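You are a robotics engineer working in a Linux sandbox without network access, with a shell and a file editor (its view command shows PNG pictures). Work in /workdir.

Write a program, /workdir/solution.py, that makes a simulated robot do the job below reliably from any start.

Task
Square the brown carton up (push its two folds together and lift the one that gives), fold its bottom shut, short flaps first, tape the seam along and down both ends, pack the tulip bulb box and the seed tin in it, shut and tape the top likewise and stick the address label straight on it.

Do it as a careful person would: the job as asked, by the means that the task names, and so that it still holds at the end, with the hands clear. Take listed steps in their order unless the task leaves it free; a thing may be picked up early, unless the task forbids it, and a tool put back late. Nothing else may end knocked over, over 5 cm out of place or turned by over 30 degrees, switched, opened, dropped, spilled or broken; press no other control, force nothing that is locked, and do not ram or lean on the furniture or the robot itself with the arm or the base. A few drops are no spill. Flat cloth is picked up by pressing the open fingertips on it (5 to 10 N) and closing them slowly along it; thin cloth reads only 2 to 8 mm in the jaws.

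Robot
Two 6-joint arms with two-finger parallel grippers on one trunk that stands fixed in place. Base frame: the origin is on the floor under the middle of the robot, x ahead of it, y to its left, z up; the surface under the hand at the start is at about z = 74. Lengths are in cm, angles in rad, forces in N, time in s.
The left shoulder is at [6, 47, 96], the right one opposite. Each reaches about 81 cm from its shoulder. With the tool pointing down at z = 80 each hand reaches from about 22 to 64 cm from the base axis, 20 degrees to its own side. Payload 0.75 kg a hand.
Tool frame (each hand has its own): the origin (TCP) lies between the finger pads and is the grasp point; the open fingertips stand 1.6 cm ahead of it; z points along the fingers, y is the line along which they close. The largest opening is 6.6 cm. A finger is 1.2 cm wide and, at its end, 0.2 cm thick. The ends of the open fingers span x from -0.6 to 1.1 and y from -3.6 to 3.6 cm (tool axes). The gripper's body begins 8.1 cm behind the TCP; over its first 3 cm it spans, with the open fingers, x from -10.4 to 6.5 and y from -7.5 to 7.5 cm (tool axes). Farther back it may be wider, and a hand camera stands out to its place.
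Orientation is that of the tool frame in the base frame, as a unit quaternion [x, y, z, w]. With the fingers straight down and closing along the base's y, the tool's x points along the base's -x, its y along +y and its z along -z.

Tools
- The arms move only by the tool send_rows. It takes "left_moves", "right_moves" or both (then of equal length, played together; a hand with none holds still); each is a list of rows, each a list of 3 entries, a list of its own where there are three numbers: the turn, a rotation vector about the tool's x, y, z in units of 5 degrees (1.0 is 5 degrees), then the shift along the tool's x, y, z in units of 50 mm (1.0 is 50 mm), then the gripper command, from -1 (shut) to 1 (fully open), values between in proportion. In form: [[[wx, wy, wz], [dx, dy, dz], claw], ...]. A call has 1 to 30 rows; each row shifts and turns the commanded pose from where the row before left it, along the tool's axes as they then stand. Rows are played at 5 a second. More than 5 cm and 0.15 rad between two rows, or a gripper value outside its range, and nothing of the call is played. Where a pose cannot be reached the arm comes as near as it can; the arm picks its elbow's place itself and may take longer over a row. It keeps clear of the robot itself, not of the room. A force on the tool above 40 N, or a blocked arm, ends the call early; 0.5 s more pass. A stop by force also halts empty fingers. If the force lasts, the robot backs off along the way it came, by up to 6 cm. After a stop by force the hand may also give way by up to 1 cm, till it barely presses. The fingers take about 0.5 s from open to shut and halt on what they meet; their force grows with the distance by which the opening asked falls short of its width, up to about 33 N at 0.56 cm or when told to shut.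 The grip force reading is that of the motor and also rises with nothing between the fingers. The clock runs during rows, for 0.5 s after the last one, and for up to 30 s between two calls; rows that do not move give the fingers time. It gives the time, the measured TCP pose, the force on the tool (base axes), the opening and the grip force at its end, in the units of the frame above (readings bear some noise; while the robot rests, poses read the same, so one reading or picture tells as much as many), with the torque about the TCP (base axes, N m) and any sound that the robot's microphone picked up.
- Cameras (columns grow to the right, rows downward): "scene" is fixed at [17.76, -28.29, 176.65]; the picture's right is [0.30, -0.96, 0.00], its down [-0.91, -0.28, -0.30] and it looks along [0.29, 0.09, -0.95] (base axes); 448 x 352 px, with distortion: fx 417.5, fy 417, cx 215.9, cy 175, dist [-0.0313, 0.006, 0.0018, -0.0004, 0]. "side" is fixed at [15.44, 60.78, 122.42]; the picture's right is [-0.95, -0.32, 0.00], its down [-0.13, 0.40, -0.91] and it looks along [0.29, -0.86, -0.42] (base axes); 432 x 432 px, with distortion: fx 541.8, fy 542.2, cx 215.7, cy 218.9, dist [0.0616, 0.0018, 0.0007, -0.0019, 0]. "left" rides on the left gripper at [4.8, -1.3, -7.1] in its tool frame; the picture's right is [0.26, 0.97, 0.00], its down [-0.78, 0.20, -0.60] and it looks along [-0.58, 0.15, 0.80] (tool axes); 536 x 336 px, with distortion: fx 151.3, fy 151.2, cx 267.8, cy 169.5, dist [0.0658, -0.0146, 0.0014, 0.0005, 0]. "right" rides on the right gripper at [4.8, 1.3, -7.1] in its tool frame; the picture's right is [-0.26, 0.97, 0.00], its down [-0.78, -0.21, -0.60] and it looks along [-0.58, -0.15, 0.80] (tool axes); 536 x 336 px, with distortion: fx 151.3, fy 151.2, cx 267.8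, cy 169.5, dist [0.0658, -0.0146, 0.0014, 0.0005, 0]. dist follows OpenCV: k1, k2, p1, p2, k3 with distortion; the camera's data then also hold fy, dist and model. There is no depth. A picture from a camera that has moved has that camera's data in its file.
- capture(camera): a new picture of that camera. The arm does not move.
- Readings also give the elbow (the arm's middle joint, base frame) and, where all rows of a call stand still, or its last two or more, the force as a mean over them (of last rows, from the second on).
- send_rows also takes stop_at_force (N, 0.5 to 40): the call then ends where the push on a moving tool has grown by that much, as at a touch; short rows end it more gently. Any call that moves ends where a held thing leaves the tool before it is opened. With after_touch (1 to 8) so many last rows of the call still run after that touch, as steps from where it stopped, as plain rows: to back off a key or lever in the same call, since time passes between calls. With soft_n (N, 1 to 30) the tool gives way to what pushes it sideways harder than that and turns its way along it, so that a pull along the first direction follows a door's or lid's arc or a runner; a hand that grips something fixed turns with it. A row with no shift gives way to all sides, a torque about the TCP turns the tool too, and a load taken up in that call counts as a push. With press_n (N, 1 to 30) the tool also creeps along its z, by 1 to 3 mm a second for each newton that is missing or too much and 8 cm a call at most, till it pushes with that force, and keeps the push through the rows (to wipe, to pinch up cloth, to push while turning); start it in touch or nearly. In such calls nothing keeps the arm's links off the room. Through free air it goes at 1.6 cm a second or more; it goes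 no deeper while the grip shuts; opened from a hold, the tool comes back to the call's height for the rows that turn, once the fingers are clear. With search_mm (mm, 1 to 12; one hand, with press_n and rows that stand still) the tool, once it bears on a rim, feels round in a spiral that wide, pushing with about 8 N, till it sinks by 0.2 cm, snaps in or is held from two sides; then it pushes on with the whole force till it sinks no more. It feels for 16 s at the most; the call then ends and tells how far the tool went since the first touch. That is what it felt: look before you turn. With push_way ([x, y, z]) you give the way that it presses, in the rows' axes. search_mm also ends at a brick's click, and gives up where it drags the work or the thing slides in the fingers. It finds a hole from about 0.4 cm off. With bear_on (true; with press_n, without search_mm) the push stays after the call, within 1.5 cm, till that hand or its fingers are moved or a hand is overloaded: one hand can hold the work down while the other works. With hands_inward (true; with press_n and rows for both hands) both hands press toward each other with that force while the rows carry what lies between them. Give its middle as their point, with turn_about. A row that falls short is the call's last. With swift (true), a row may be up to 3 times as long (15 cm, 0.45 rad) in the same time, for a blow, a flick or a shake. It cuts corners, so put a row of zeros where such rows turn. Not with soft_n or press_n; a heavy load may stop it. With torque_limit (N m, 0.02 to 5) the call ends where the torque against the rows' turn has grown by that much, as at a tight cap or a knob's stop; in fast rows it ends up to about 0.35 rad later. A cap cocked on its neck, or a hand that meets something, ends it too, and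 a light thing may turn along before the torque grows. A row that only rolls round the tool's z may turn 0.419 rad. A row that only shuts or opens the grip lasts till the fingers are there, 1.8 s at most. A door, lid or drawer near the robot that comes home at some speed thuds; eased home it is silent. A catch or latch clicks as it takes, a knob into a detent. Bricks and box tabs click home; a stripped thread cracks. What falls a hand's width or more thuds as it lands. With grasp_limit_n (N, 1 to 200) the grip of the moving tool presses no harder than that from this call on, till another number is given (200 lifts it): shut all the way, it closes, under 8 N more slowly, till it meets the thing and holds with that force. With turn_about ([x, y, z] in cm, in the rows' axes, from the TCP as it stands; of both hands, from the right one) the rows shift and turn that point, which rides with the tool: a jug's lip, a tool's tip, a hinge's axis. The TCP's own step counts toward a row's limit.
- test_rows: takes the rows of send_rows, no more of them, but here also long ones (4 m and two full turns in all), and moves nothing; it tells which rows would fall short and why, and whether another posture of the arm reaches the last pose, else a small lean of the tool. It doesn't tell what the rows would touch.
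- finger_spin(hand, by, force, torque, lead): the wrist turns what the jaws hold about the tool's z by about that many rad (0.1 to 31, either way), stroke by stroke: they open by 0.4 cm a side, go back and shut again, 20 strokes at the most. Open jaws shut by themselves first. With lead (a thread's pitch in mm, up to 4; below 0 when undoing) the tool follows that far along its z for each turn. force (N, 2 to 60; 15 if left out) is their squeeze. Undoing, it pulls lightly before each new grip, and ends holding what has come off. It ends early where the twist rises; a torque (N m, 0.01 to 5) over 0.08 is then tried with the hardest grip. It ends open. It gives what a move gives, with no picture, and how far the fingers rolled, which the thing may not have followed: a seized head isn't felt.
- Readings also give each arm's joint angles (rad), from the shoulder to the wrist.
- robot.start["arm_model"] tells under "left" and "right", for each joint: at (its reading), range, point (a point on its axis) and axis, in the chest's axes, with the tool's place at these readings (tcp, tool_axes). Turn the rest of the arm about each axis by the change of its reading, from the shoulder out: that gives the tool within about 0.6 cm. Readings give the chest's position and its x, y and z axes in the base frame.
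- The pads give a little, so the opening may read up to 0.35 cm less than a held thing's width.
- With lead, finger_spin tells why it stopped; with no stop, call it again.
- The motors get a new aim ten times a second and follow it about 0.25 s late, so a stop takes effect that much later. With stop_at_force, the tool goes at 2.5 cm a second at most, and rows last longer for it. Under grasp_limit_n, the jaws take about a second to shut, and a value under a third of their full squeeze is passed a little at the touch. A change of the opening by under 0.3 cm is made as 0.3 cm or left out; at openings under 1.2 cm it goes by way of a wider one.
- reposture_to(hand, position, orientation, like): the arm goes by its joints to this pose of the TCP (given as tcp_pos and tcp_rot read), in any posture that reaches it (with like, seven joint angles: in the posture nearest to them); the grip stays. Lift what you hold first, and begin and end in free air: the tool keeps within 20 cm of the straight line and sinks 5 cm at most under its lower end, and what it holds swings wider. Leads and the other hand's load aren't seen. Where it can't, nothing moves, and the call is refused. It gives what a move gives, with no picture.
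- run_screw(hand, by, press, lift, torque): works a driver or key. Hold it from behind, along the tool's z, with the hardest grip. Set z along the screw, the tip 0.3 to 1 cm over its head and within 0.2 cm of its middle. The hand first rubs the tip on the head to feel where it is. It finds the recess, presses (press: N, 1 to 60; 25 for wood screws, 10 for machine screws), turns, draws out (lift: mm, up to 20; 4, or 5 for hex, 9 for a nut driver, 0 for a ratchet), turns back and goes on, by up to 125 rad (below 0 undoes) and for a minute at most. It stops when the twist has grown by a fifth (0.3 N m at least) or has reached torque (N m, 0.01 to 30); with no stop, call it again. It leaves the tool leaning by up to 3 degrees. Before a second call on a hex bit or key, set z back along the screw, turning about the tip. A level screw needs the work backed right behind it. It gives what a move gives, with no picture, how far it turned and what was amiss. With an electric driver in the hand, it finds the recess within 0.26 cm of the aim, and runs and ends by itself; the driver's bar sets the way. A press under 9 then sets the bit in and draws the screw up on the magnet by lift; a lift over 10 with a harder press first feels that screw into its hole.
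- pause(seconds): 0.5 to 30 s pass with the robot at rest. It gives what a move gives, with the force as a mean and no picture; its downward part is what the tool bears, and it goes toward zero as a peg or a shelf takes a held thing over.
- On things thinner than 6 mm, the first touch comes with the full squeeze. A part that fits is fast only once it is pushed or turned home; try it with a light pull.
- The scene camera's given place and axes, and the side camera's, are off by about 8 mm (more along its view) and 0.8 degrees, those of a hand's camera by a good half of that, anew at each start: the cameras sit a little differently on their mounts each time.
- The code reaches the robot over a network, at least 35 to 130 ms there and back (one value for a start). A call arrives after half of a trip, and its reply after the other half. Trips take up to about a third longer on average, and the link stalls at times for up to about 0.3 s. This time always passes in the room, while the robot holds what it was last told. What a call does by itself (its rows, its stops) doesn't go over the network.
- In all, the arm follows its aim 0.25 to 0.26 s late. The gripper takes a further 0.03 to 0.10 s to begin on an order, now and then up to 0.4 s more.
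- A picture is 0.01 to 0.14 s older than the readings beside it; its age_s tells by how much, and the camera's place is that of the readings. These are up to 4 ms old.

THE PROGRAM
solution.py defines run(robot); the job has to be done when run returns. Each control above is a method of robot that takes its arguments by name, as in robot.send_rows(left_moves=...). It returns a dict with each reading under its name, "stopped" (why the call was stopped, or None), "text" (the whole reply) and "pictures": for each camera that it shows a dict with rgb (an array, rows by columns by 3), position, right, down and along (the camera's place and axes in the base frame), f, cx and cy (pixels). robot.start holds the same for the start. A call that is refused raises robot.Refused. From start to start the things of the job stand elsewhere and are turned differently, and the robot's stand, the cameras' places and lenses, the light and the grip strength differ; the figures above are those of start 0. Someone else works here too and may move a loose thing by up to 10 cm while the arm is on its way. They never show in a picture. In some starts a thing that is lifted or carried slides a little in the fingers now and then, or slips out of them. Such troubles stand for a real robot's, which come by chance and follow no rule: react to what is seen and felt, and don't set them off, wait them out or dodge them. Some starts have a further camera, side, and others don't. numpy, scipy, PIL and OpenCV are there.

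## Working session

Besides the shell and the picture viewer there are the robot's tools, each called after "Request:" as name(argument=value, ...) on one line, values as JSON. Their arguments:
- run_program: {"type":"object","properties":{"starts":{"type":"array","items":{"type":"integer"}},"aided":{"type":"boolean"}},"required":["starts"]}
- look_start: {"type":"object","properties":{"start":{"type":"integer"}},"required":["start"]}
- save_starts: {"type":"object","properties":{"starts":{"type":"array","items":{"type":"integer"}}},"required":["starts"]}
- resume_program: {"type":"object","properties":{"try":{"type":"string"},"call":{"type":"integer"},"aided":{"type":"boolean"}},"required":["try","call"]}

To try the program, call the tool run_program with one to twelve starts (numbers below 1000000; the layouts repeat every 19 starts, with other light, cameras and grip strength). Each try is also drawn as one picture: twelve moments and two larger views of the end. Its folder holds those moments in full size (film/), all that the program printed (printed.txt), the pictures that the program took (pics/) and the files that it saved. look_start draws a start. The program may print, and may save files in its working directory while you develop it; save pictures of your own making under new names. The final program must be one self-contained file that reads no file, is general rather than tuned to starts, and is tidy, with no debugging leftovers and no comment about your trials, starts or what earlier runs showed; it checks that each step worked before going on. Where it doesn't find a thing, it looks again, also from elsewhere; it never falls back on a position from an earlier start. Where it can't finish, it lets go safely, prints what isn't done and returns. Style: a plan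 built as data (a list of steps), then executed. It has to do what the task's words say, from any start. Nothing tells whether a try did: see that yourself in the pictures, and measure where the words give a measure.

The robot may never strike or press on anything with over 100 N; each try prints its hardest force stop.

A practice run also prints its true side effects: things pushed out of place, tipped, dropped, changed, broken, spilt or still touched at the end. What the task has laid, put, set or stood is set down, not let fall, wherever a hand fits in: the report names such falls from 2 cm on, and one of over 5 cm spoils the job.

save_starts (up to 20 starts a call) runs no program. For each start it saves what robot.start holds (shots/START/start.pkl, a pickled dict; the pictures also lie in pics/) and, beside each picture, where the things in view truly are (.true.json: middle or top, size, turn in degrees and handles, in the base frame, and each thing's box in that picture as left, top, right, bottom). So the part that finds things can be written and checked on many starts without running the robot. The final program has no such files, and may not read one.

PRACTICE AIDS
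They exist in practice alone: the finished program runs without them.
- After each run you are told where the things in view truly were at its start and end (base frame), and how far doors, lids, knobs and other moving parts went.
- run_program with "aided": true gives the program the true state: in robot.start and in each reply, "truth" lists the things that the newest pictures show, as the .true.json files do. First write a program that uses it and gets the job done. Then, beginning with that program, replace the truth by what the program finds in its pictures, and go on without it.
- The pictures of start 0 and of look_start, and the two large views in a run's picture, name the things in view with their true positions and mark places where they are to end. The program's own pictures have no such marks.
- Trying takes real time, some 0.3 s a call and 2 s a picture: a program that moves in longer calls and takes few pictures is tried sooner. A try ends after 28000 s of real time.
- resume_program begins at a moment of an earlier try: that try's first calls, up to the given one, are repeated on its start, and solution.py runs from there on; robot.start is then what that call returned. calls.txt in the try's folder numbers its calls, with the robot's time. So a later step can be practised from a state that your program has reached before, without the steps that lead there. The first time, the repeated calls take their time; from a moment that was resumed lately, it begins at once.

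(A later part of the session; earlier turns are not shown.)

```bash
cd /workdir && wc -l src/* && cat src/80_plan.py
```

```text
   214 src/10_geometry.py
   260 src/20_rig.py
   254 src/30_camera.py
    95 src/35_fit.py
   105 src/40_things.py
   174 src/45_job.py
   206 src/55_square.py
   161 src/60_close.py
   191 src/65_tape.py
   157 src/70_pack.py
    74 src/75_label.py
   206 src/80_plan.py
   281 src/85_steps.py
  2378 total


# ---------------------------------------------------------------- finding room for each stage

HAND_BODY = np.vstack([cuboid((-1.3, 1.3), np.linspace(-7.5, 7.5, 5), (-9.8, -7.5)),
                       cuboid((-10.6, -6), (-2.3, 0, 2.3), (-14, -10)),
                       cuboid(6.5, (-2, 2), -8.3), cuboid(5.3, (-2, 2), -7.2),
                       cuboid((-2.5, 2.5), (-3, 3), (-22, -18, -14))])


def hand_points(poses, width=6.6):
    fingers = [cuboid(both_ways(0.6 + 0.28 * back), both_ways(width / 2 + 0.2 + 0.33 * back), FINGERTIP - back)
               for back in (0, 3, 6)]
    return np.vstack([np.vstack([HAND_BODY, *fingers]) @ pose.R.T + pose.p for pose in poses])


def sheet(s, t, z):
    """Points all over a level rectangle with these ends."""
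    return cuboid(*[np.linspace(*ends, int((ends[1] - ends[0]) / 3.5) + 2) for ends in (s, t)], z)


def shortfall(*margins):
    return sum(min(margin, 0) ** 2 for margin in margins)


class Need:
    """What a stage needs, in the carton's frame: free room, table underfoot, and hands in reach."""

    def __init__(self, room, feet=None, width=6.6, taping=False, **poses):
        self.room = np.vstack([room, *[hand_points(path, width) for path in poses.values()]])
        self.feet, self.taping, self.poses = feet, taping, poses

    def strain(self, job, place):
        points = place.world(self.room) + Z
        points = points[points[:, 2] < TABLE + 16]
        gaps = vec(*[block.distance(points).min(initial=9) for block in job.fixtures(not self.taping)])
        margins = [*2 * (gaps - 1.5), *5 * (gaps - 0.9)]
        for hand, path in self.poses.items():
            path = [place.pose(pose) for pose in path]
            reach = [norm(pose.p - HAND * pose.R[:, 2] - SHOULDER[hand]) for pose in path]
            bend = min((abs(q[4]) for pose in path for q in postures(hand, pose)), default=1)
            margins += [58.5 - max(reach), (min(reach) - 20) / 2, 15 * (bend - 0.27)]
        if self.feet is not None:
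            margins.append(job.inland(place.world(self.feet)).min() / 2)
        return shortfall(*margins)


@cache
def lying_needs():
    """For sliding the flat carton, for cracking it, for raising its walls, and for leaning them over."""
    across = both_ways(HIGH + FLAP - 1)
    feet, body = cuboid((0, 2 * LONG), both_ways(HIGH + 4), 0), sheet((1, FLAT - 1), across, 0.5)
    leaning = np.vstack([sheet((-z, 2 * LONG), both_ways(HIGH + FLAP + 0.5), z) for z in (0, 4, 7.5, 11)])
    stops = [behind_left_fold(ORIGIN, s, 0, angle) for s, angle in product((-3, 0), (0, 100))]
    return (Need(body),
            Need(body, feet, 0, left=[at_left_fold(ORIGIN, s, 0, pitch) for s, pitch in ((1, 66), (-1, 66), (-2, 58))],
                 right=[at_right_fold(ORIGIN, 1, z) for z in (0, 10)]),
            Need(body, left=stops, right=[shifted(astride_fold(ORIGIN, 15, 0), 2.2 * X)]),
            Need(leaning, feet, left=stops, right=[astride_fold(ORIGIN, 135)]))


@cache
def pinch_needs(angle):
    """For each direction from which the right hand can pinch the near flap, the most level first."""
    top = top_wall(ORIGIN, angle)
    return {way: Need(top.p, right=to_near_flap(top, *way)[1:]) for way in product((13, 18, 23), (0, -15, -30))}


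@cache
def standing_needs(level):
    """With the upper creases at level: for setting the carton down, for folding its flaps, and for taping them."""
    low, turned, slack = TABLE - level, *((0, 2) if level == ON_FLAPS else (180, 1))
    body = sheet(both_ways(LONG + slack), both_ways(WIDE + slack), (low + 2, low + 5))
    feet = cuboid(both_ways(LONG + 2 * slack - 4), both_ways(WIDE + 2 * slack - 4), 0)
    left, right = ([at_ends(ORIGIN.moved(z=-HIGH - 1.3 * cos(turned)), way * turned, 3, turned / 10)[hand] for way in (1.0, -1.0)]
                   for hand in HANDS)
    holds = [across_seam(ORIGIN), beside_seam(ORIGIN)]
    stages = (-15, 3, -5), (-15, -5, 0), (13, -4.5, -90), (17, -3, -42)
    gun = np.vstack([drum(12.4, 2.5, (-2.5, 2.5), 5.5), cuboid((-6, 0, 6), (-1.2, 1.2), (-1.7, 1.7)),
                     cuboid((22, 24.7), (-4.5, 2), (-3, 0, 3))])
    return (Need(body, feet, left=left, right=right + [ORIGIN.tool(0, WIDE, 5, 90, 87, -90)] * (level == ON_FLAPS)),
            Need(Z, left=[at_short_flap(ORIGIN, -1, 100, -25, 25), at_far_flap(ORIGIN, 90), *holds]),
            Need(np.vstack([gun @ pose.R.T + pose.p for pose in (gun_over(ORIGIN, *stage) for stage in stages)]), taping=True,
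                 right=[with_gun(held_pose(*HELD), ORIGIN, *stage) for stage in stages]))


def standing_place(job, level, needs, distance, slew):
    """A free place at about that distance from the left shoulder, with the seam pointing to it within slew."""
    rated = []
    for az, farther, yaw in product(range(-76, -51), (-6, -4.5, -3, -2, -1, 0, 1, 2), range(-slew, 13, 4)):
        place = Place((*(SHOULDER["left"] + (distance + farther) * heading(az))[:2], level), az + yaw)
        dislike = ((az + 61) / 10) ** 2 + (farther / (1.5 if farther > 0 else 4)) ** 2 + (1.2 * yaw / slew) ** 2
        rated.append((sum(need.strain(job, place) for need in needs) + dislike, place))
    return min(rated, key=lambda r: r[0])[1]


def best_shift(job, flat, leaning, pinches):
    """The strain and the shift of the best place, right of flat, to lean the walls over and pinch the flap."""
    return min((leaning.strain(job, flat.moved(shift)) + shift / 15
                + min(need.strain(job, flat.moved(shift)) + (pitch - 13) / 10 for (pitch, _), need in pinches.items()), shift)
               for shift in (0, 4, 8, 12))


def opening_strain(job, flat):
    """How ill suited a place is for opening the carton; the right arm pushes hard only on a line near its shoulder."""
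    _, cracking, raising, _ = lying_needs()
    return (cracking.strain(job, flat) + raising.strain(job, flat)
            + shortfall((18 - abs(flat.yaw + 88)) / 4, (36 + flat.local(SHOULDER["right"])[1]) / 3))


def lying_strain(job, flat):
    return opening_strain(job, flat) + best_shift(job, flat, lying_needs()[-1], pinch_needs(85))[0]


def lying_place(job):
    """Where to square the carton: where it lies, unless there is too little room or reach there."""
    start, sliding = job.flat, lying_needs()[0]

    def effort(place):
        return norm(place.at(FLAT / 2) - start.at(FLAT / 2)) / 10 + abs(place.yaw - start.yaw) / 8 + (place is not start)

    places = [start] + [Place((x, y, TABLE), start.yaw + yaw) for x, y, yaw in
                        product(range(26, 51, 2), range(-18, 7, 2), range(-24, 25, 6))]
    places.sort(key=lambda place: effort(place) + opening_strain(job, place))
    return min(places[:60], key=lambda place: effort(place) + lying_strain(job, place)
               + sum(sliding.strain(job, start.toward(place, share)) for share in (0.3, 0.6)))


def label_grips(job):
    """For each azimuth and pitch of the left fingers at the label: the room that they need, and their drawback."""
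    grips = {}
    for az, pitch in product((-20, -30, -10, -40), (12, 20, 28)):
        way = to_label(job, az, pitch)
        room = hand_points(way[1:5], 3.3)
        grips[az, pitch] = room, (abs(az + 20) / 20 + (pitch - 12) / 8 + shortfall(
            2 * (STAND.distance(room).min() - 0.7), 20 * (job.rig.left.posture(way)[0] - 0.1)))
    return grips


def label_strain(box, room, drawback):
    return drawback + shortfall(box_block(box).distance(room).min() - 1.5)


def labelling_place(job):
    """Where the shut carton leaves the left hand room at the feeder."""
    ends = at_ends(ORIGIN.moved(z=1.3 - HIGH), 180, 3, 18)
    need = Need(sheet(both_ways(LONG), both_ways(WIDE), -5), cuboid(both_ways(LONG - 3), both_ways(WIDE - 3), 0),
                left=[ends["left"], at_label(ORIGIN.moved(t=LABEL_SIDE), -20, pitch=26)], right=[ends["right"]])
    grips = label_grips(job).values()

    def cost(place):
        way = norm(place.p - job.box.p)
        return min(label_strain(place, *grip) for grip in grips) + (way > 0) * (1 + way / 10 + need.strain(job, place))

    return min((Place(job.box.p + (x, y, 0), job.box.yaw) for x, y in product(range(-6, 9, 2), range(0, -25, -2))), key=cost)


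def working_room(job):
    """Points that the carton and the hands will sweep in the stages still to come before packing."""
    points = [job.places["bottom"].world(need.room) for need in standing_needs(ON_FLAPS)]
    points += [job.places["packing"].world(standing_needs(ON_BOTTOM)[0].room)]
    sliding, cracking, raising, leaning = lying_needs()
    flat = job.places["flat"]
    shift = best_shift(job, flat, leaning, pinch_needs(85))[1]
    points += [job.flat.toward(flat, share).world(sliding.room) for share in (0, 0.5)]
    points += [flat.world(cracking.room), flat.world(raising.room), flat.moved(shift).world(leaning.room)]
    points = np.vstack(points)
    return points[points[:, 2] < TABLE + 11]


def item_strain(job, item, place, room, margin=0):
    """How badly an item at place is in the way, or out of easy reach."""
    reach = norm((place.p - SHOULDER["left"])[:2])
    beside = box_block(job.places["packing"]).distance(place.world(cuboid(0, both_ways(4 * item.oblong), 0)), level=True).min()
    return shortfall(item_block(item, place).distance(room).min() - 2 - margin, beside - 6.5 - margin, 57 - margin - reach, (reach - 24) / 2)


def footprint(item, place):
    return place.world(sheet(both_ways(item.length / 2), both_ways(item.width / 2), 1))


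def crowding(points, blocks):
    return shortfall(*[2 * (block.distance(points, level=True).min() - 3) for block in blocks])


def waiting_places(job, item, room, blocks):
    """The best free places on the table for an item, each with its cost."""
    start, rated = job.items[item], []
    for x, y, yaw in product(range(20, 60, 2), range(0, 44, 2), range(-90, 90, 30) if item.oblong else [0]):
        place = Place((x, y, TABLE), start.yaw * item.oblong + yaw)
        points = footprint(item, place)
        footing = job.inland(points).min() - 2
        if footing > -1:
            rated.append((item_strain(job, item, place, room, 1) + item_strain(job, item, place, room, 4) / 20
                          + norm(place.p - start.p) / 20 + abs(yaw) / 120 + shortfall(2 * footing) + crowding(points, blocks), place))
    return sorted(rated, key=lambda r: r[0])[:60]


def waiting_place(job, item, room):
    """Where an item can wait, leaving a place for the other one if that has to move as well."""
    other = TIN if item == TULIPS else TULIPS
    ours = waiting_places(job, item, room, [*job.fixtures(), item_block(other, job.items[other])])
    moves = item_strain(job, other, job.items[other], room) > 0.1
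    theirs = [(cost, footprint(other, place)) for cost, place in waiting_places(job, other, room, job.fixtures())] if moves else []
    return min(ours, key=lambda r: r[0] + min(
        (cost + crowding(points, [item_block(item, r[1])]) for cost, points in theirs), default=0))[1]
```

```bash
cd /workdir && cat src/60_close.py
```

```text
# ---------------------------------------------------------------- folding an end shut

def beside_flap(angle, radius, off):
    """How far inward and up from its crease a point lies that is off the outside of a bent flap."""
    return radius * sin(angle) - off * cos(angle), radius * cos(angle) + off * sin(angle)


def at_short_flap(box, side, angle, az, pitch, off=0.4, up=0):
    inward, z = beside_flap(angle, np.interp(angle, (30, 75, 135, 160), (6.3, 4.0, 3.5, 3.3)), off)
    return box.tool(side * (LONG - inward), 0, z - 0.4 + up, 90 + 90 * side + az, pitch, 90 * side)


def at_far_flap(box, angle, off=0.5, back=0):
    inward, z = beside_flap(angle, np.interp(angle, (30, 90), (6.2, 5.5)), off)
    flat = np.interp(angle, (30, 85), (0, 1))  # at first, the finger's shank keeps off the flap's corner
    pose = box.tool(-5.2 - back, WIDE - inward, z, 14 * flat - 41, 26, -13 * flat)
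    return shifted(pose, 3.4 * pose.R[:, 1])


def across_seam(box):
    return box.tool(6.6, -1, 0.4, -35, 28)


def beside_seam(box):
    return box.tool(1, 5.7, 0.4, -42, 28)


def crease_short_flaps(job):
    """Fold both short flaps in at once, so that the pushes cancel; the spread fingertips keep the walls square."""
    rig, box = job.rig, job.box

    def hand(side, angle, off=0.5, up=0):
        inward, z = beside_flap(angle, np.interp(angle, (60, 96), (6.2, 4.6)), off)
        return box.tool(side * (LONG - inward), 0, z - 0.4 + up, 90 + 90 * side, 60)

    def go(*stages, push=0, **options):
        rig.move(left=[hand(-1, *stage) for stage in stages], right=[hand(1, *stage) for stage in stages],
                 push={"left": box.way(push), "right": box.way(-push)}, **options)

    rig.left.grip = rig.right.grip = 1
    rig.fly(**{name: [hand(side, 0, 3, 8), hand(side, 0, 2), hand(side, 96)] for name, side in zip(HANDS, (-1, 1))})
    go((0, 2))
    rig.settle(*HANDS)
    go((0, 0.8), step=1.3)
    go((16,), push=3, step=1)
    go((32,), (48,), push=2.5, step=1)
    job.trace("box")
    go((64,), (80,), (96,), step=1, hold=5)
    job.trace("box")
    go((60, 1), (40, 2.5, 2), (0, 4, 10), step=2)


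def pin_short_flaps(job):
    """Overbend the right short flap, hold the left one, and wedge the right fingers between their tips."""
    rig, box = job.rig, job.box

    def left(angle, off=0.4, up=0):
        return at_short_flap(box, -1, angle, -25, np.interp(angle, (45, 100), (20, 25)), off, up)

    def right(angle, off=0.4, up=0):
        return at_short_flap(box, 1, angle, 0, np.interp(angle, (110, 150), (60, 78)), off, up)

    def wedge(z, roll=-90, s=0):
        return box.tool(s, -2.7, z, 180, 90, roll)

    def level():
        """The wedge with the flaps level: the narrower the jaws, the farther up the tapered fingers the flaps are."""
        return wedge(1.35 * rig.right.width - 7.9)

    over = [wedge(9, 90, 5), wedge(9, 0, 5), wedge(9, -90, 5), wedge(5), wedge(2)]
    rig.left.grip = rig.right.grip = -1
    rig.fly(left=[left(45, 1, 8), left(100), at_far_flap(box, 0, 2.5, 12), at_far_flap(box, 90), across_seam(box), beside_seam(box)],
            right=[right(45, 1, 10), right(150), *over, wedge(-2)])
    rig.move(left=left(40, 1, 1), right=right(40, 1, 1))
    rig.settle(*HANDS, within=0.25)
    angles = range(60, 151, 15)
    rig.move(step=1, hold=15, push={"left": -7 * Z},
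             left=[left(min(angle, 100)) for angle in angles], right=[right(angle) for angle in angles])
    rig.move(left=left(80), push={"left": -3 * Z})
    rig.move(right=[right(120), right(90, 1.5), right(70, 2, 1), *over], swing=0.14)
    rig.settle("right")
    rig.move(right=wedge(0), step=1)
    rig.settle("right")
    rig.jaws(right=grip_for(3.6))
    for width in np.arange(3.92, 6.6, 0.32):
        before = rig.right.width
        rig.jaws(rows=1, right=grip_for(width))
        if rig.right.width - before < 0.17:
            break
    width = rig.right.width
    expect(width < 6.15, "the fingers did not catch the short flaps")
    rig.jaws(rows=1, right=grip_for(width - 0.35))
    rig.jaws(rows=1, right=grip_for(width + 0.08))
    rig.move(right=level(), step=0.5, hold=1, push={"right": -4 * Z})
    for _ in range(3):
        above = rig.right.pose.p[2] - level().p[2]
        if above > 0.15:
            rig.move(right=shifted(rig.right.target, -min(above, 0.5) * Z), hold=1)
    rig.move(right=level())
    rig.move(left=[left(80, 1.2), shifted(left(80, 1.7), box.way(-8))], push={"left": 0 * Z})


def fold_far_flap(job):
    """One left finger folds the far long flap; the other then hooks the far wall."""
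    rig, box = job.rig, job.box
    rig.move(left=[at_far_flap(box, 0, off, back) for off, back in ((2.5, 12), (2.5, 3), (2, 0))], grip={"left": 1})
    rig.settle("left")
    rig.move(left=at_far_flap(box, 0))
    for angle in (20, 45, 70, 90):
        rig.move(left=at_far_flap(box, angle), step=0.7, push={"left": -9 * box.way(0, cos(angle), sin(angle))})
        if angle >= 70 and gap(rig.left.pose, rig.left.target)[0] > 2.6:
            rig.move(left=[at_far_flap(box, 20), shifted(at_far_flap(box, 0, 3), 4 * Z)], step=1, push={"left": 0 * Z})
            raise Trouble("the far flap is jammed")
    rig.press(left=-13 * Z)
    rig.jaws(rows=2, right=-0.5)
    rig.move(right=[shifted(rig.right.target, box.way(*by)) for by in ((0, 0, 2), (0, -0.5, 5), (8, 0, 14))],
             step=1.5, push={"right": 0 * Z})


def fold_near_flap(job):
    rig, box = job.rig, job.box

    def right(angle, off=0.4):
        inward, z = beside_flap(angle, np.interp(angle, (10, 90), (6.5, 4.5)), off)
        return box.tool(0, inward + 3.3 - WIDE, z, 180, 55)

    rig.right.grip = 1
    rig.fly(right=[shifted(right(0, 2), box.way(2, 0, 10)), right(0, 2), right(90)])
    rig.move(right=right(0, 2))
    rig.settle("right")
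    rig.move(right=right(0))
    hook = rig.left.target
    for angle in (20, 45, 70, 90):
        rig.move(left=hook, right=right(angle), step=0.7,
                 push={"left": box.way(0, -7 * cos(angle), -13), "right": 6 * box.way(0, cos(angle), -sin(angle))})
    rig.press(right=-14 * Z)


def shift_hold(rig, hand, pose, force, grip=1):
    """Lift a hand off the carton and press it down again at pose."""
    rig.press(rows=1, **{hand: 0 * Z})
    rig.move(grip={hand: grip}, **{hand: [shifted(rig.arms[hand].target, 2.5 * Z), shifted(pose, 2.2 * Z)]})
    rig.settle(hand, within=0.25)
    rig.move(step=1, **{hand: pose})
    rig.press(rows=3, **{hand: -force * Z})


def hold_carton(job, hold, grip=1):
    job.holding = hold
    shift_hold(job.rig, "left", hold(job.box), 20, grip)


def hand_over_flaps(job):
    """Hand over hand, till the left fingers hold both flaps near the right end."""
    rig, box = job.rig, job.box
    shift_hold(rig, "left", box.tool(-6, 0, 0.4, -25, 26), 15)
    shift_hold(rig, "right", box.tool(9.7, 0.6, 0.4, 180, 50), 14)
    hold_carton(job, across_seam)
    rig.move(right=[shifted(rig.right.target, box.way(*by)) for by in ((0, 0, 2), (8, 0, 14))], push={"right": 0 * Z})
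```

```bash
cd /workdir && cat src/85_steps.py src/45_job.py
```

```text
# ---------------------------------------------------------------- the steps and their checks

def calibrate(job):
    job.rig.park()
    views = job.eyes.survey("left") + job.eyes.survey("right")
    expect(len(views) > 5, "the hand cameras did not make out the table")
    misfit = job.eyes.calibrate(views)
    job.trace("misfit", misfit)
    for hand in HANDS:
        expect(sum(view[0] == hand and m < 60 for view, m in zip(views, misfit)) > 3, f"the {hand} views disagree")


def take_stock(job):
    job.find_label()
    job.find_table()
    job.find_gun()
    job.find_lying_carton()
    for item in (TULIPS, TIN):
        job.find_item(item)
    job.places = {"gun": job.gun, "flat": lying_place(job),
                  "bottom": standing_place(job, ON_FLAPS, standing_needs(ON_FLAPS), 67.5, 12),
                  "packing": standing_place(job, ON_BOTTOM, standing_needs(ON_BOTTOM)[:1], 59, 24),
                  "top": standing_place(job, ON_BOTTOM, standing_needs(ON_BOTTOM), 66.5, 12)}
    job.trace("places")


def clear_way(job, item):
    room = working_room(job)
    if item_strain(job, item, job.find_item(item), room) > 0.1:
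        move_item(job, item, waiting_place(job, item, room))
        expect(item_strain(job, item, job.find_item(item), room) < 1, f"the {item.name} is still in the way")


def place_carton(job):
    def off():
        return max(norm(job.flat.at(s) - goal.at(s)) for s in (0, FLAT))

    def good():
        return off() < 1.5 or off() < 4 and lying_strain(job, job.flat) < lying_strain(job, goal) + 1 + 2 * job.attempt

    goal = job.places["flat"]
    job.find_lying_carton()
    if not good():
        slide_carton(job, goal)
        job.find_lying_carton()
        expect(good(), "the flat carton did not come along")


def open_carton(job):
    job.find_lying_carton()
    if job.angle < 12:
        place_carton(job)
        crack_carton(job, 31 + 2 * job.attempt)
        job.find_lying_carton()
    expect(job.angle >= 12, "the fold did not give")


def square_carton(job):
    job.find_lying_carton()
    overbend_carton(job, best_shift(job, job.flat, lying_needs()[-1], pinch_needs(85))[1])
    job.find_lying_carton()
    expect(72 < job.angle < 105, "the carton is not square")


def raise_carton(job):
    job.find_lying_carton()
    goal, top = job.places["bottom"], top_wall(job.flat, job.angle)

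    def dislike(way):
        leeway = job.rig.right.posture(to_near_flap(top, *way) + standing_up(top, goal, *way))[0]
        return needs[way].strain(job, job.flat) + way[0] / 10 + abs(way[1]) / 50 + shortfall(20 * (leeway - 0.1))

    needs = pinch_needs(job.angle)
    job.trace("pinch", min(needs, key=dislike))
    stand_carton(job, goal, *min(needs, key=dislike))
    job.find_box(job.box, OPEN)


def fold_short_flaps(job):
    job.find_box(job.box, OPEN)
    crease_short_flaps(job)
    job.rig.park()
    job.find_box(job.box, CREASED)


def fold_first_long_flap(job):
    pin_short_flaps(job)
    job.trace("box")
    fold_far_flap(job)
    job.trace("box")


def fold_second_long_flap(job):
    if job.holding != across_seam:
        job.holding = None
        fold_near_flap(job)
        job.trace("box")
        hand_over_flaps(job)
        job.rig.park("right")
    job.find_box(job.box, SHUT, lookouts=())


def fetch_gun(job):
    job.find_box(job.box, SHUT, lookouts=())
    job.find_gun()
    take_gun(job)


def tape_seam(job):
    rig, strip = job.rig, Strip(job)
    strip.start()
    strip.run_along()
    strip.finish()
    rig.move(left=[shifted(rig.left.target, by) for by in (3 * Z, job.box.way(-10, 8, 14))], push={"left": 0 * Z})
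    job.holding = None
    rig.park("left")


def put_gun_back(job):
    def at_home():
        job.find_gun()
        return job.gun_side > 0 and norm(job.gun.at(9) - home.at(9)) < 4 and abs(wrap(job.gun.yaw - home.yaw)) < 25

    home = job.places["gun"]
    if not job.held and not at_home():
        job.rig.left.grip = 1
        job.rig.fly(left=shifted(across_seam(job.box), 3 * Z))
        take_gun(job)
        job.rig.park("left")
    if job.held:
        return_gun(job)
    expect(at_home(), "the tape gun is out of place")
    job.find_box(job.box, SHUT)


def turn_carton(job):
    turn_over(job)
    job.find_box(job.box, OPEN)


def pack_item(job, item):
    def contents():
        return job.bright_area(job.box.moved(z=-3), LONG - 0.5, WIDE - 0.5)

    def inside():
        job.find_box(job.box, OPEN)
        return (contents() > job.filled + item.length * item.width / 3
                or box_block(job.box).distance(job.find_item(item).p, level=True) < 0)

    if not inside():
        pack(job, item)
        expect(inside(), f"the {item.name} is not in the carton")
    job.filled = contents()


def bring_carton(job, goal):
    """On a new try, aim past the goal by what was missing."""
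    shift_carton(job, goal.toward(job.box, -0.7 * (job.attempt > 0 and norm(goal.p - job.box.p) < 4)))
    job.find_box(goal, job.flaps)
    expect(max(norm(goal.p - job.box.p), abs(goal.yaw - job.box.yaw) / 3) < 2 + job.attempt, "the carton did not come along")


def place_for_closing(job):
    job.find_box(job.box, OPEN)
    bring_carton(job, job.places["top"])


def clear_feeder(job):
    job.find_label()
    goal = labelling_place(job)
    job.trace("az", goal.p - job.box.p)
    if norm(goal.p - job.box.p) > 0:
        bring_carton(job, goal)


def fetch_label(job):
    job.find_label()
    grips = label_grips(job)
    take_label(job, *min(grips, key=lambda grip: label_strain(job.box, *grips[grip])))
    job.trace("az", job.label_grip)
    ahead = Place(tip_of(job.rig.left.pose), job.box.yaw).moved(4, 0, -2)
    expect(job.bright_area(ahead, 3, 4) > 8, "the label is not in the fingers")


def label_carton(job):
    stick_label(job)
    job.find_box(job.box, SHUT)
    label, _ = job.find("label", lambda picture: locate([picture], label_shape, job.box.moved(t=LABEL_SIDE)), 0.5)
    expect(abs(label.yaw - job.box.yaw) < 10, "the label is not straight")


Step = namedtuple("Step", "what action details tries back", defaults=((), 1, 0))  # back: steps to repeat before a new try

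PLAN = [
    Step("calibrate the arms", calibrate, tries=2),
    Step("find the things", take_stock, tries=2),
    Step("stand the tulip bulb box out of the way", clear_way, (TULIPS,), 4),
    Step("stand the seed tin out of the way", clear_way, (TIN,), 4),
    Step("slide the flat carton to where there is room", place_carton, tries=4),
    Step("push the folds together and lift one", open_carton, tries=5),
    Step("square the carton up", square_carton, tries=3),
    Step("stand the carton bottom up", raise_carton),
    Step("fold the bottom's short flaps", fold_short_flaps),
    Step("fold the bottom's far long flap", fold_first_long_flap, tries=3, back=1),
    Step("fold the bottom's near long flap", fold_second_long_flap, tries=2, back=2),
    Step("take the tape gun", fetch_gun, tries=4),
    Step("tape the bottom", tape_seam, tries=3, back=2),
    Step("put the tape gun back", put_gun_back, tries=4),
    Step("turn the carton over", turn_carton),
    Step("pack the tulip bulb box", pack_item, (TULIPS,), 3),
    Step("pack the seed tin", pack_item, (TIN,), 3),
    Step("slide the carton to where both arms reach it", place_for_closing, tries=3),
    Step("fold the top's short flaps", fold_short_flaps),
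    Step("fold the top's far long flap", fold_first_long_flap, tries=3, back=1),
    Step("fold the top's near long flap", fold_second_long_flap, tries=2, back=2),
    Step("take the tape gun again", fetch_gun, tries=4),
    Step("tape the top", tape_seam, tries=3, back=2),
    Step("put the tape gun back again", put_gun_back, tries=4),
    Step("make room at the label feeder", clear_feeder, tries=2),
    Step("peel the label off the feeder", fetch_label, tries=3),
    Step("stick the label on", label_carton),
]


def back_off(rig, arm):
    """Take the load off the fingers, whether they squeeze or spread, and draw them back."""
    if arm.grip < grip_for(arm.width - 0.15):
        rig.jaws(**{arm.hand: 1})
    elif grip_for(arm.width) < arm.grip < 1:
        rig.jaws(**{arm.hand: grip_for(arm.width / 2)})
    back = shifted(arm.target, 2 * Z - 5 * arm.target.R[:, 2])
    if not arm.parked and arm.leeway(arm.goal, [arm.target, back]) > 0:
        rig.move(**{arm.hand: back}, step=1.5)


def let_go(job, hands):
    """Stop pushing, lay the gun down and take the hands clear; tell whether that worked."""
    rig = job.rig
    for _ in range(3):
        try:
            if job.held and rig.right.width > 1.5:
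                return_gun(job)
            job.held = None
            rig.right.bear()
            rig.play({hand: [rig.arms[hand].q] * 3 for hand in hands}, push=dict.fromkeys(hands, 0 * Z))
            for hand in hands:
                back_off(rig, rig.arms[hand])
            rig.park(*hands)
            return True
        except Trouble as trouble:
            print(f"Trouble with letting go: {trouble}")
    return False


def carry_out(job, plan, done=0):
    """Work through the plan; give the number of steps done."""
    failures = [0] * len(plan)
    while done < len(plan):
        step, job.attempt = plan[done], failures[done]
        job.trace("step", done)
        try:
            step.action(job, *step.details)
            done += 1
        except Trouble as trouble:
            print(f"Trouble with '{step.what}': {trouble}")
            failures[done] += 1
            if not let_go(job, HANDS[bool(job.holding):]) or failures[done] == step.tries:
                let_go(job, HANDS)
                break
            done -= step.back
    return done


def run(robot):
    done = carry_out(Job(robot), PLAN)
    if done < len(PLAN):
        print("Not done:", "; ".join(step.what for step in PLAN[done:]))
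    else:
        print("The carton is packed, taped and labelled.")


# ---------------------------------------------------------------- finding the things

LOOKOUT = {"left": tip(vec(24, 14, 108), aim(-25, 78)), "right": tip(vec(26, -38, 108), aim(0, 78))}
ALL_ROUND = range(-180, 180, 10)
OPEN, CREASED, SHUT = (0, 0, 0, 0), (0, 0, 53, 53), (90, 90, 90, 90)  # angles of an end's flaps
HELD = 34, 0, 0.2, 0.5, 0, 0  # how the gun mostly hangs in the pinch


def held_pose(angle, along, across, up, roll, yaw):
    """The gun in the tool's frame, swung by angle from the fingers' line."""
    R = turn(Y, angle - 90) @ rot(rad(vec(roll, 0, yaw)))
    return Pose(R @ vec(along, across, up), R)


class Job:
    """The robot and what is known of the things on its table."""

    def __init__(self, robot):
        self.rig = Rig(robot)
        self.eyes = Eyes(self.rig)
        self.attempt = 0  # of the step at hand
        self.table = self.leaflet = self.label = self.gun = None
        self.flat, self.angle = None, 0  # the lying carton's left fold, and how far it is raised
        self.box, self.flaps = None, OPEN  # the middle of the standing carton's upper creases, and the flaps there
        self.gun_side = 1  # -1 where the gun has fallen on its other side
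        self.held, self.slant = None, 0  # the gun in the right hand, and its angle to the fingers
        self.holding = None  # how the left hand holds the flaps down
        self.items, self.filled = {}, 0  # where the items are, and how much of the carton's floor they cover
        self.places = {}  # where the carton is to be for each stage, and where the gun belongs
        self.label_grip = None  # azimuth and pitch of the fingers that hold the label

    def views(self, lookouts=HANDS):
        """The scene camera's picture, then those of the hands, raised over the table."""
        yield self.eyes.look()
        for hand in lookouts:
            self.rig.fly(**{hand: LOOKOUT[hand]})
            self.rig.stay(hand, rows=2)
            picture = self.eyes.look(hand)
            self.rig.park(hand)
            yield picture

    def find(self, name, seek, needed, lookouts=HANDS):
        for picture in self.views(lookouts):
            place, extras, match = seek(picture)
            self.report(name, place, extras, match, picture)
            if match >= needed:
                return place, extras
        raise Trouble(f"the {name} is not to be seen")

    def fixtures(self, with_gun=True):
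        return [STAND, *self.leaflet, *feeder_blocks(self.label), *(gun_blocks(self.gun) if with_gun else ())]

    def clearance(self, points, aim_at=None):
        """The gap between points and all things but the one that is aimed at."""
        blocks = self.fixtures(aim_at is not self.gun)
        blocks += [item_block(item, place) for item, place in self.items.items() if item is not aim_at]
        blocks += [box_block(self.box, FLAP * (self.flaps != SHUT))] if self.box else []
        return min(block.distance(points).min() for block in blocks)

    def find_table(self):
        """The table's outline, and the leaflet that leans at its back."""
        picture, grid = self.eyes.look(), floor_grid()
        wood = morph(morph(is_green(picture.sample(picture.log, grid)), cv2.MORPH_CLOSE, 3), cv2.MORPH_OPEN, 7)
        if wood.sum() * CELL**2 < 1500:
            raise Trouble("the table is not to be seen")
        self.table = ConvexHull(grid[wood, :2]).equations
        pale = (picture.sample(picture.shades["pale"], grid) > 0) & (self.inland(grid) > 0)
        for block in feeder_blocks(self.label):
            pale &= block.distance(grid, level=True) > 5
        sheet, self.leaflet = largest(morph(pale, cv2.MORPH_CLOSE, 3)), []
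        if sheet.sum() * CELL**2 > 130:
            middle, (s, t), yaw = cv2.minAreaRect(grid[sheet, :2].astype(np.float32))
            self.leaflet = [Block(Place(vec(*middle, TABLE) + 0.5 * z * X, yaw), both_ways(s / 2), both_ways(t / 2), (0, z + 4))
                            for z in (0, 4, 8, 12)]

    def inland(self, points):
        """How far within the table's outline points lie."""
        return -(points[..., :2] @ self.table[:, :2].T + self.table[:, 2]).max(-1)

    def find_label(self):
        def barred(points):
            return box_block(self.box).distance(points, level=True) < 2 if self.box else False

        self.label, _ = self.find("label", lambda picture: locate(
            [picture], label_shape, search(picture, feeder_shape(), LABEL_LEVEL, ALL_ROUND, barred)), 0.55)

    def find_gun(self):
        def seek(picture):
            found = [(locate([picture], lambda: gun_shape(side), search(picture, gun_shape(side)[:2], GUN_LEVEL, ALL_ROUND)), side)
                     for side in (1, -1)]
            return max(((place, [side], match) for (place, _, match), side in found), key=lambda found: found[2])

        self.gun, (self.gun_side,) = self.find("tape gun", seek, 0.5, ["right"])

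    def seek_item(self, picture, item):
        near = [(block, 7) for block in self.leaflet] + [(block, 1) for block in feeder_blocks(self.label)]
        near += [(item_block(TULIPS, self.items[TULIPS]), 1)] if item == TIN else []

        def barred(points):
            return np.any([self.inland(points) < -1, *[block.distance(points, level=True) < by for block, by in near]], 0)

        guesses = [search(picture, item_shape(item), TABLE, range(0, 180, 10) if item.oblong else [0], barred)]
        guesses += [self.items[item]] if item in self.items else []
        return max((locate([picture], lambda: item_shape(item), guess) for guess in guesses), key=lambda found: found[2])

    def find_item(self, item):
        self.items[item], _ = self.find(item.name, lambda picture: self.seek_item(picture, item), 0.6)
        return self.items[item]

    def confirm_item(self, item):
        """Make sure, from the left hand just over it, that an item is still where it was seen."""
        picture, place = self.eyes.look("left"), self.items[item]
        seen, _, match = locate([picture], lambda: item_shape(item), place)
        self.report(item.name, seen, (), match, picture)
        if match < 0.3 or norm(seen.p - place.p) > 0.9 or item.oblong and abs(seen.yaw - place.yaw) > 8:
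            raise Trouble(f"the {item.name} has been moved")

    def bright_area(self, place, *halves):
        """How much of a level rectangle shows paper or metal."""
        picture, points = self.eyes.look(), place.world(cuboid(*[np.arange(-half, half, CELL) for half in halves], 0))
        self.trace("floor", (picture.sample(picture.shades["metal"], points[None]) > 0).sum() * CELL**2)
        return (picture.sample(picture.shades["metal"], points[None]) > 0).sum() * CELL**2

    def find_lying_carton(self):
        """From one side, raised walls can look like a shifted carton; so a fit near what is expected counts for more."""
        angles = (2,) if self.angle < 8 else (2, 15, 23, 33, 48, 68, 87, 105)

        def merit(found):
            place, (angle,), match = found
            return match - (min(0.03 * norm(place.p - self.flat.p) + 0.003 * abs(angle - self.angle), 0.15) if self.flat else 0)

        def seek(picture):
            return max((locate([picture], tube_shape, search(picture, tube_shape(angle), TABLE, range(-135, -39, 5)),
                               [angle], (3, 3, 10, min(angle / 2, 6))) for angle in angles), key=merit)

        self.flat, (self.angle,) = self.find("lying carton", seek, 0.6)

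    def find_box(self, near, flaps, lookouts=HANDS):
        """Look for the standing carton near a place, then all over; give its shear."""
        level, shut = near.p[2], flaps == SHUT
        spread = 2, 2, 8, 4 if flaps == OPEN and level == ON_FLAPS else 1, *[0.1 if shut else 3] * 4, 0.4, 0.4
        top = [("card", cuboid(both_ways(LONG), both_ways(WIDE), 0))]

        def seek(picture):
            guesses = near, search(picture, top, level, near.yaw + np.arange(-60, 61, 10))
            return max((locate([picture], lambda *x: box_shape(level, *x), guess, (0, *flaps, 0, 0), spread)
                        for guess in guesses), key=lambda found: found[2])

        self.box, extras = self.find("standing carton", seek, 0.45 if shut else 0.28, lookouts)
        self.flaps = flaps
        return extras[0]

    def find_gun_in_hand(self):
        """See how far the gun has swung in the pinch, from above and from between the left fingers."""
        tool, pictures = self.rig.right.pose, [self.eyes.look(), self.eyes.look("left")]
        shape = gun_shape() + [("card", cuboid((21, 24.3), (-2.2, -2), (-2.4, 2.4)))]

        def model(x):
            held = held_pose(*x)
            return [(shade, (corners @ held.R.T + held.p) @ tool.R.T + tool.p) for shade, corners in shape]

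        x, match = max((fit(pictures, model, vec(angle, *HELD[1:]), (8, 0.5, 0.2, 0.3, 1.5, 1.5))
                        for angle in range(20, 70, 8)), key=lambda found: found[1])
        self.report("held", None, x, match, pictures[0])
        if match < 0.12:
            raise Trouble("the tape gun is not to be seen in the hand")
        self.hold_gun(held_pose(*x))

    def hold_gun(self, held):
        self.held = held
        self.slant = deg(np.arctan2(held.R[0, 0], held.R[2, 0]))
        self.rig.right.bear(GUN_WEIGHT, *[held.p + held.R @ point for point in (GUN_CENTRE, ROLLER)])
```

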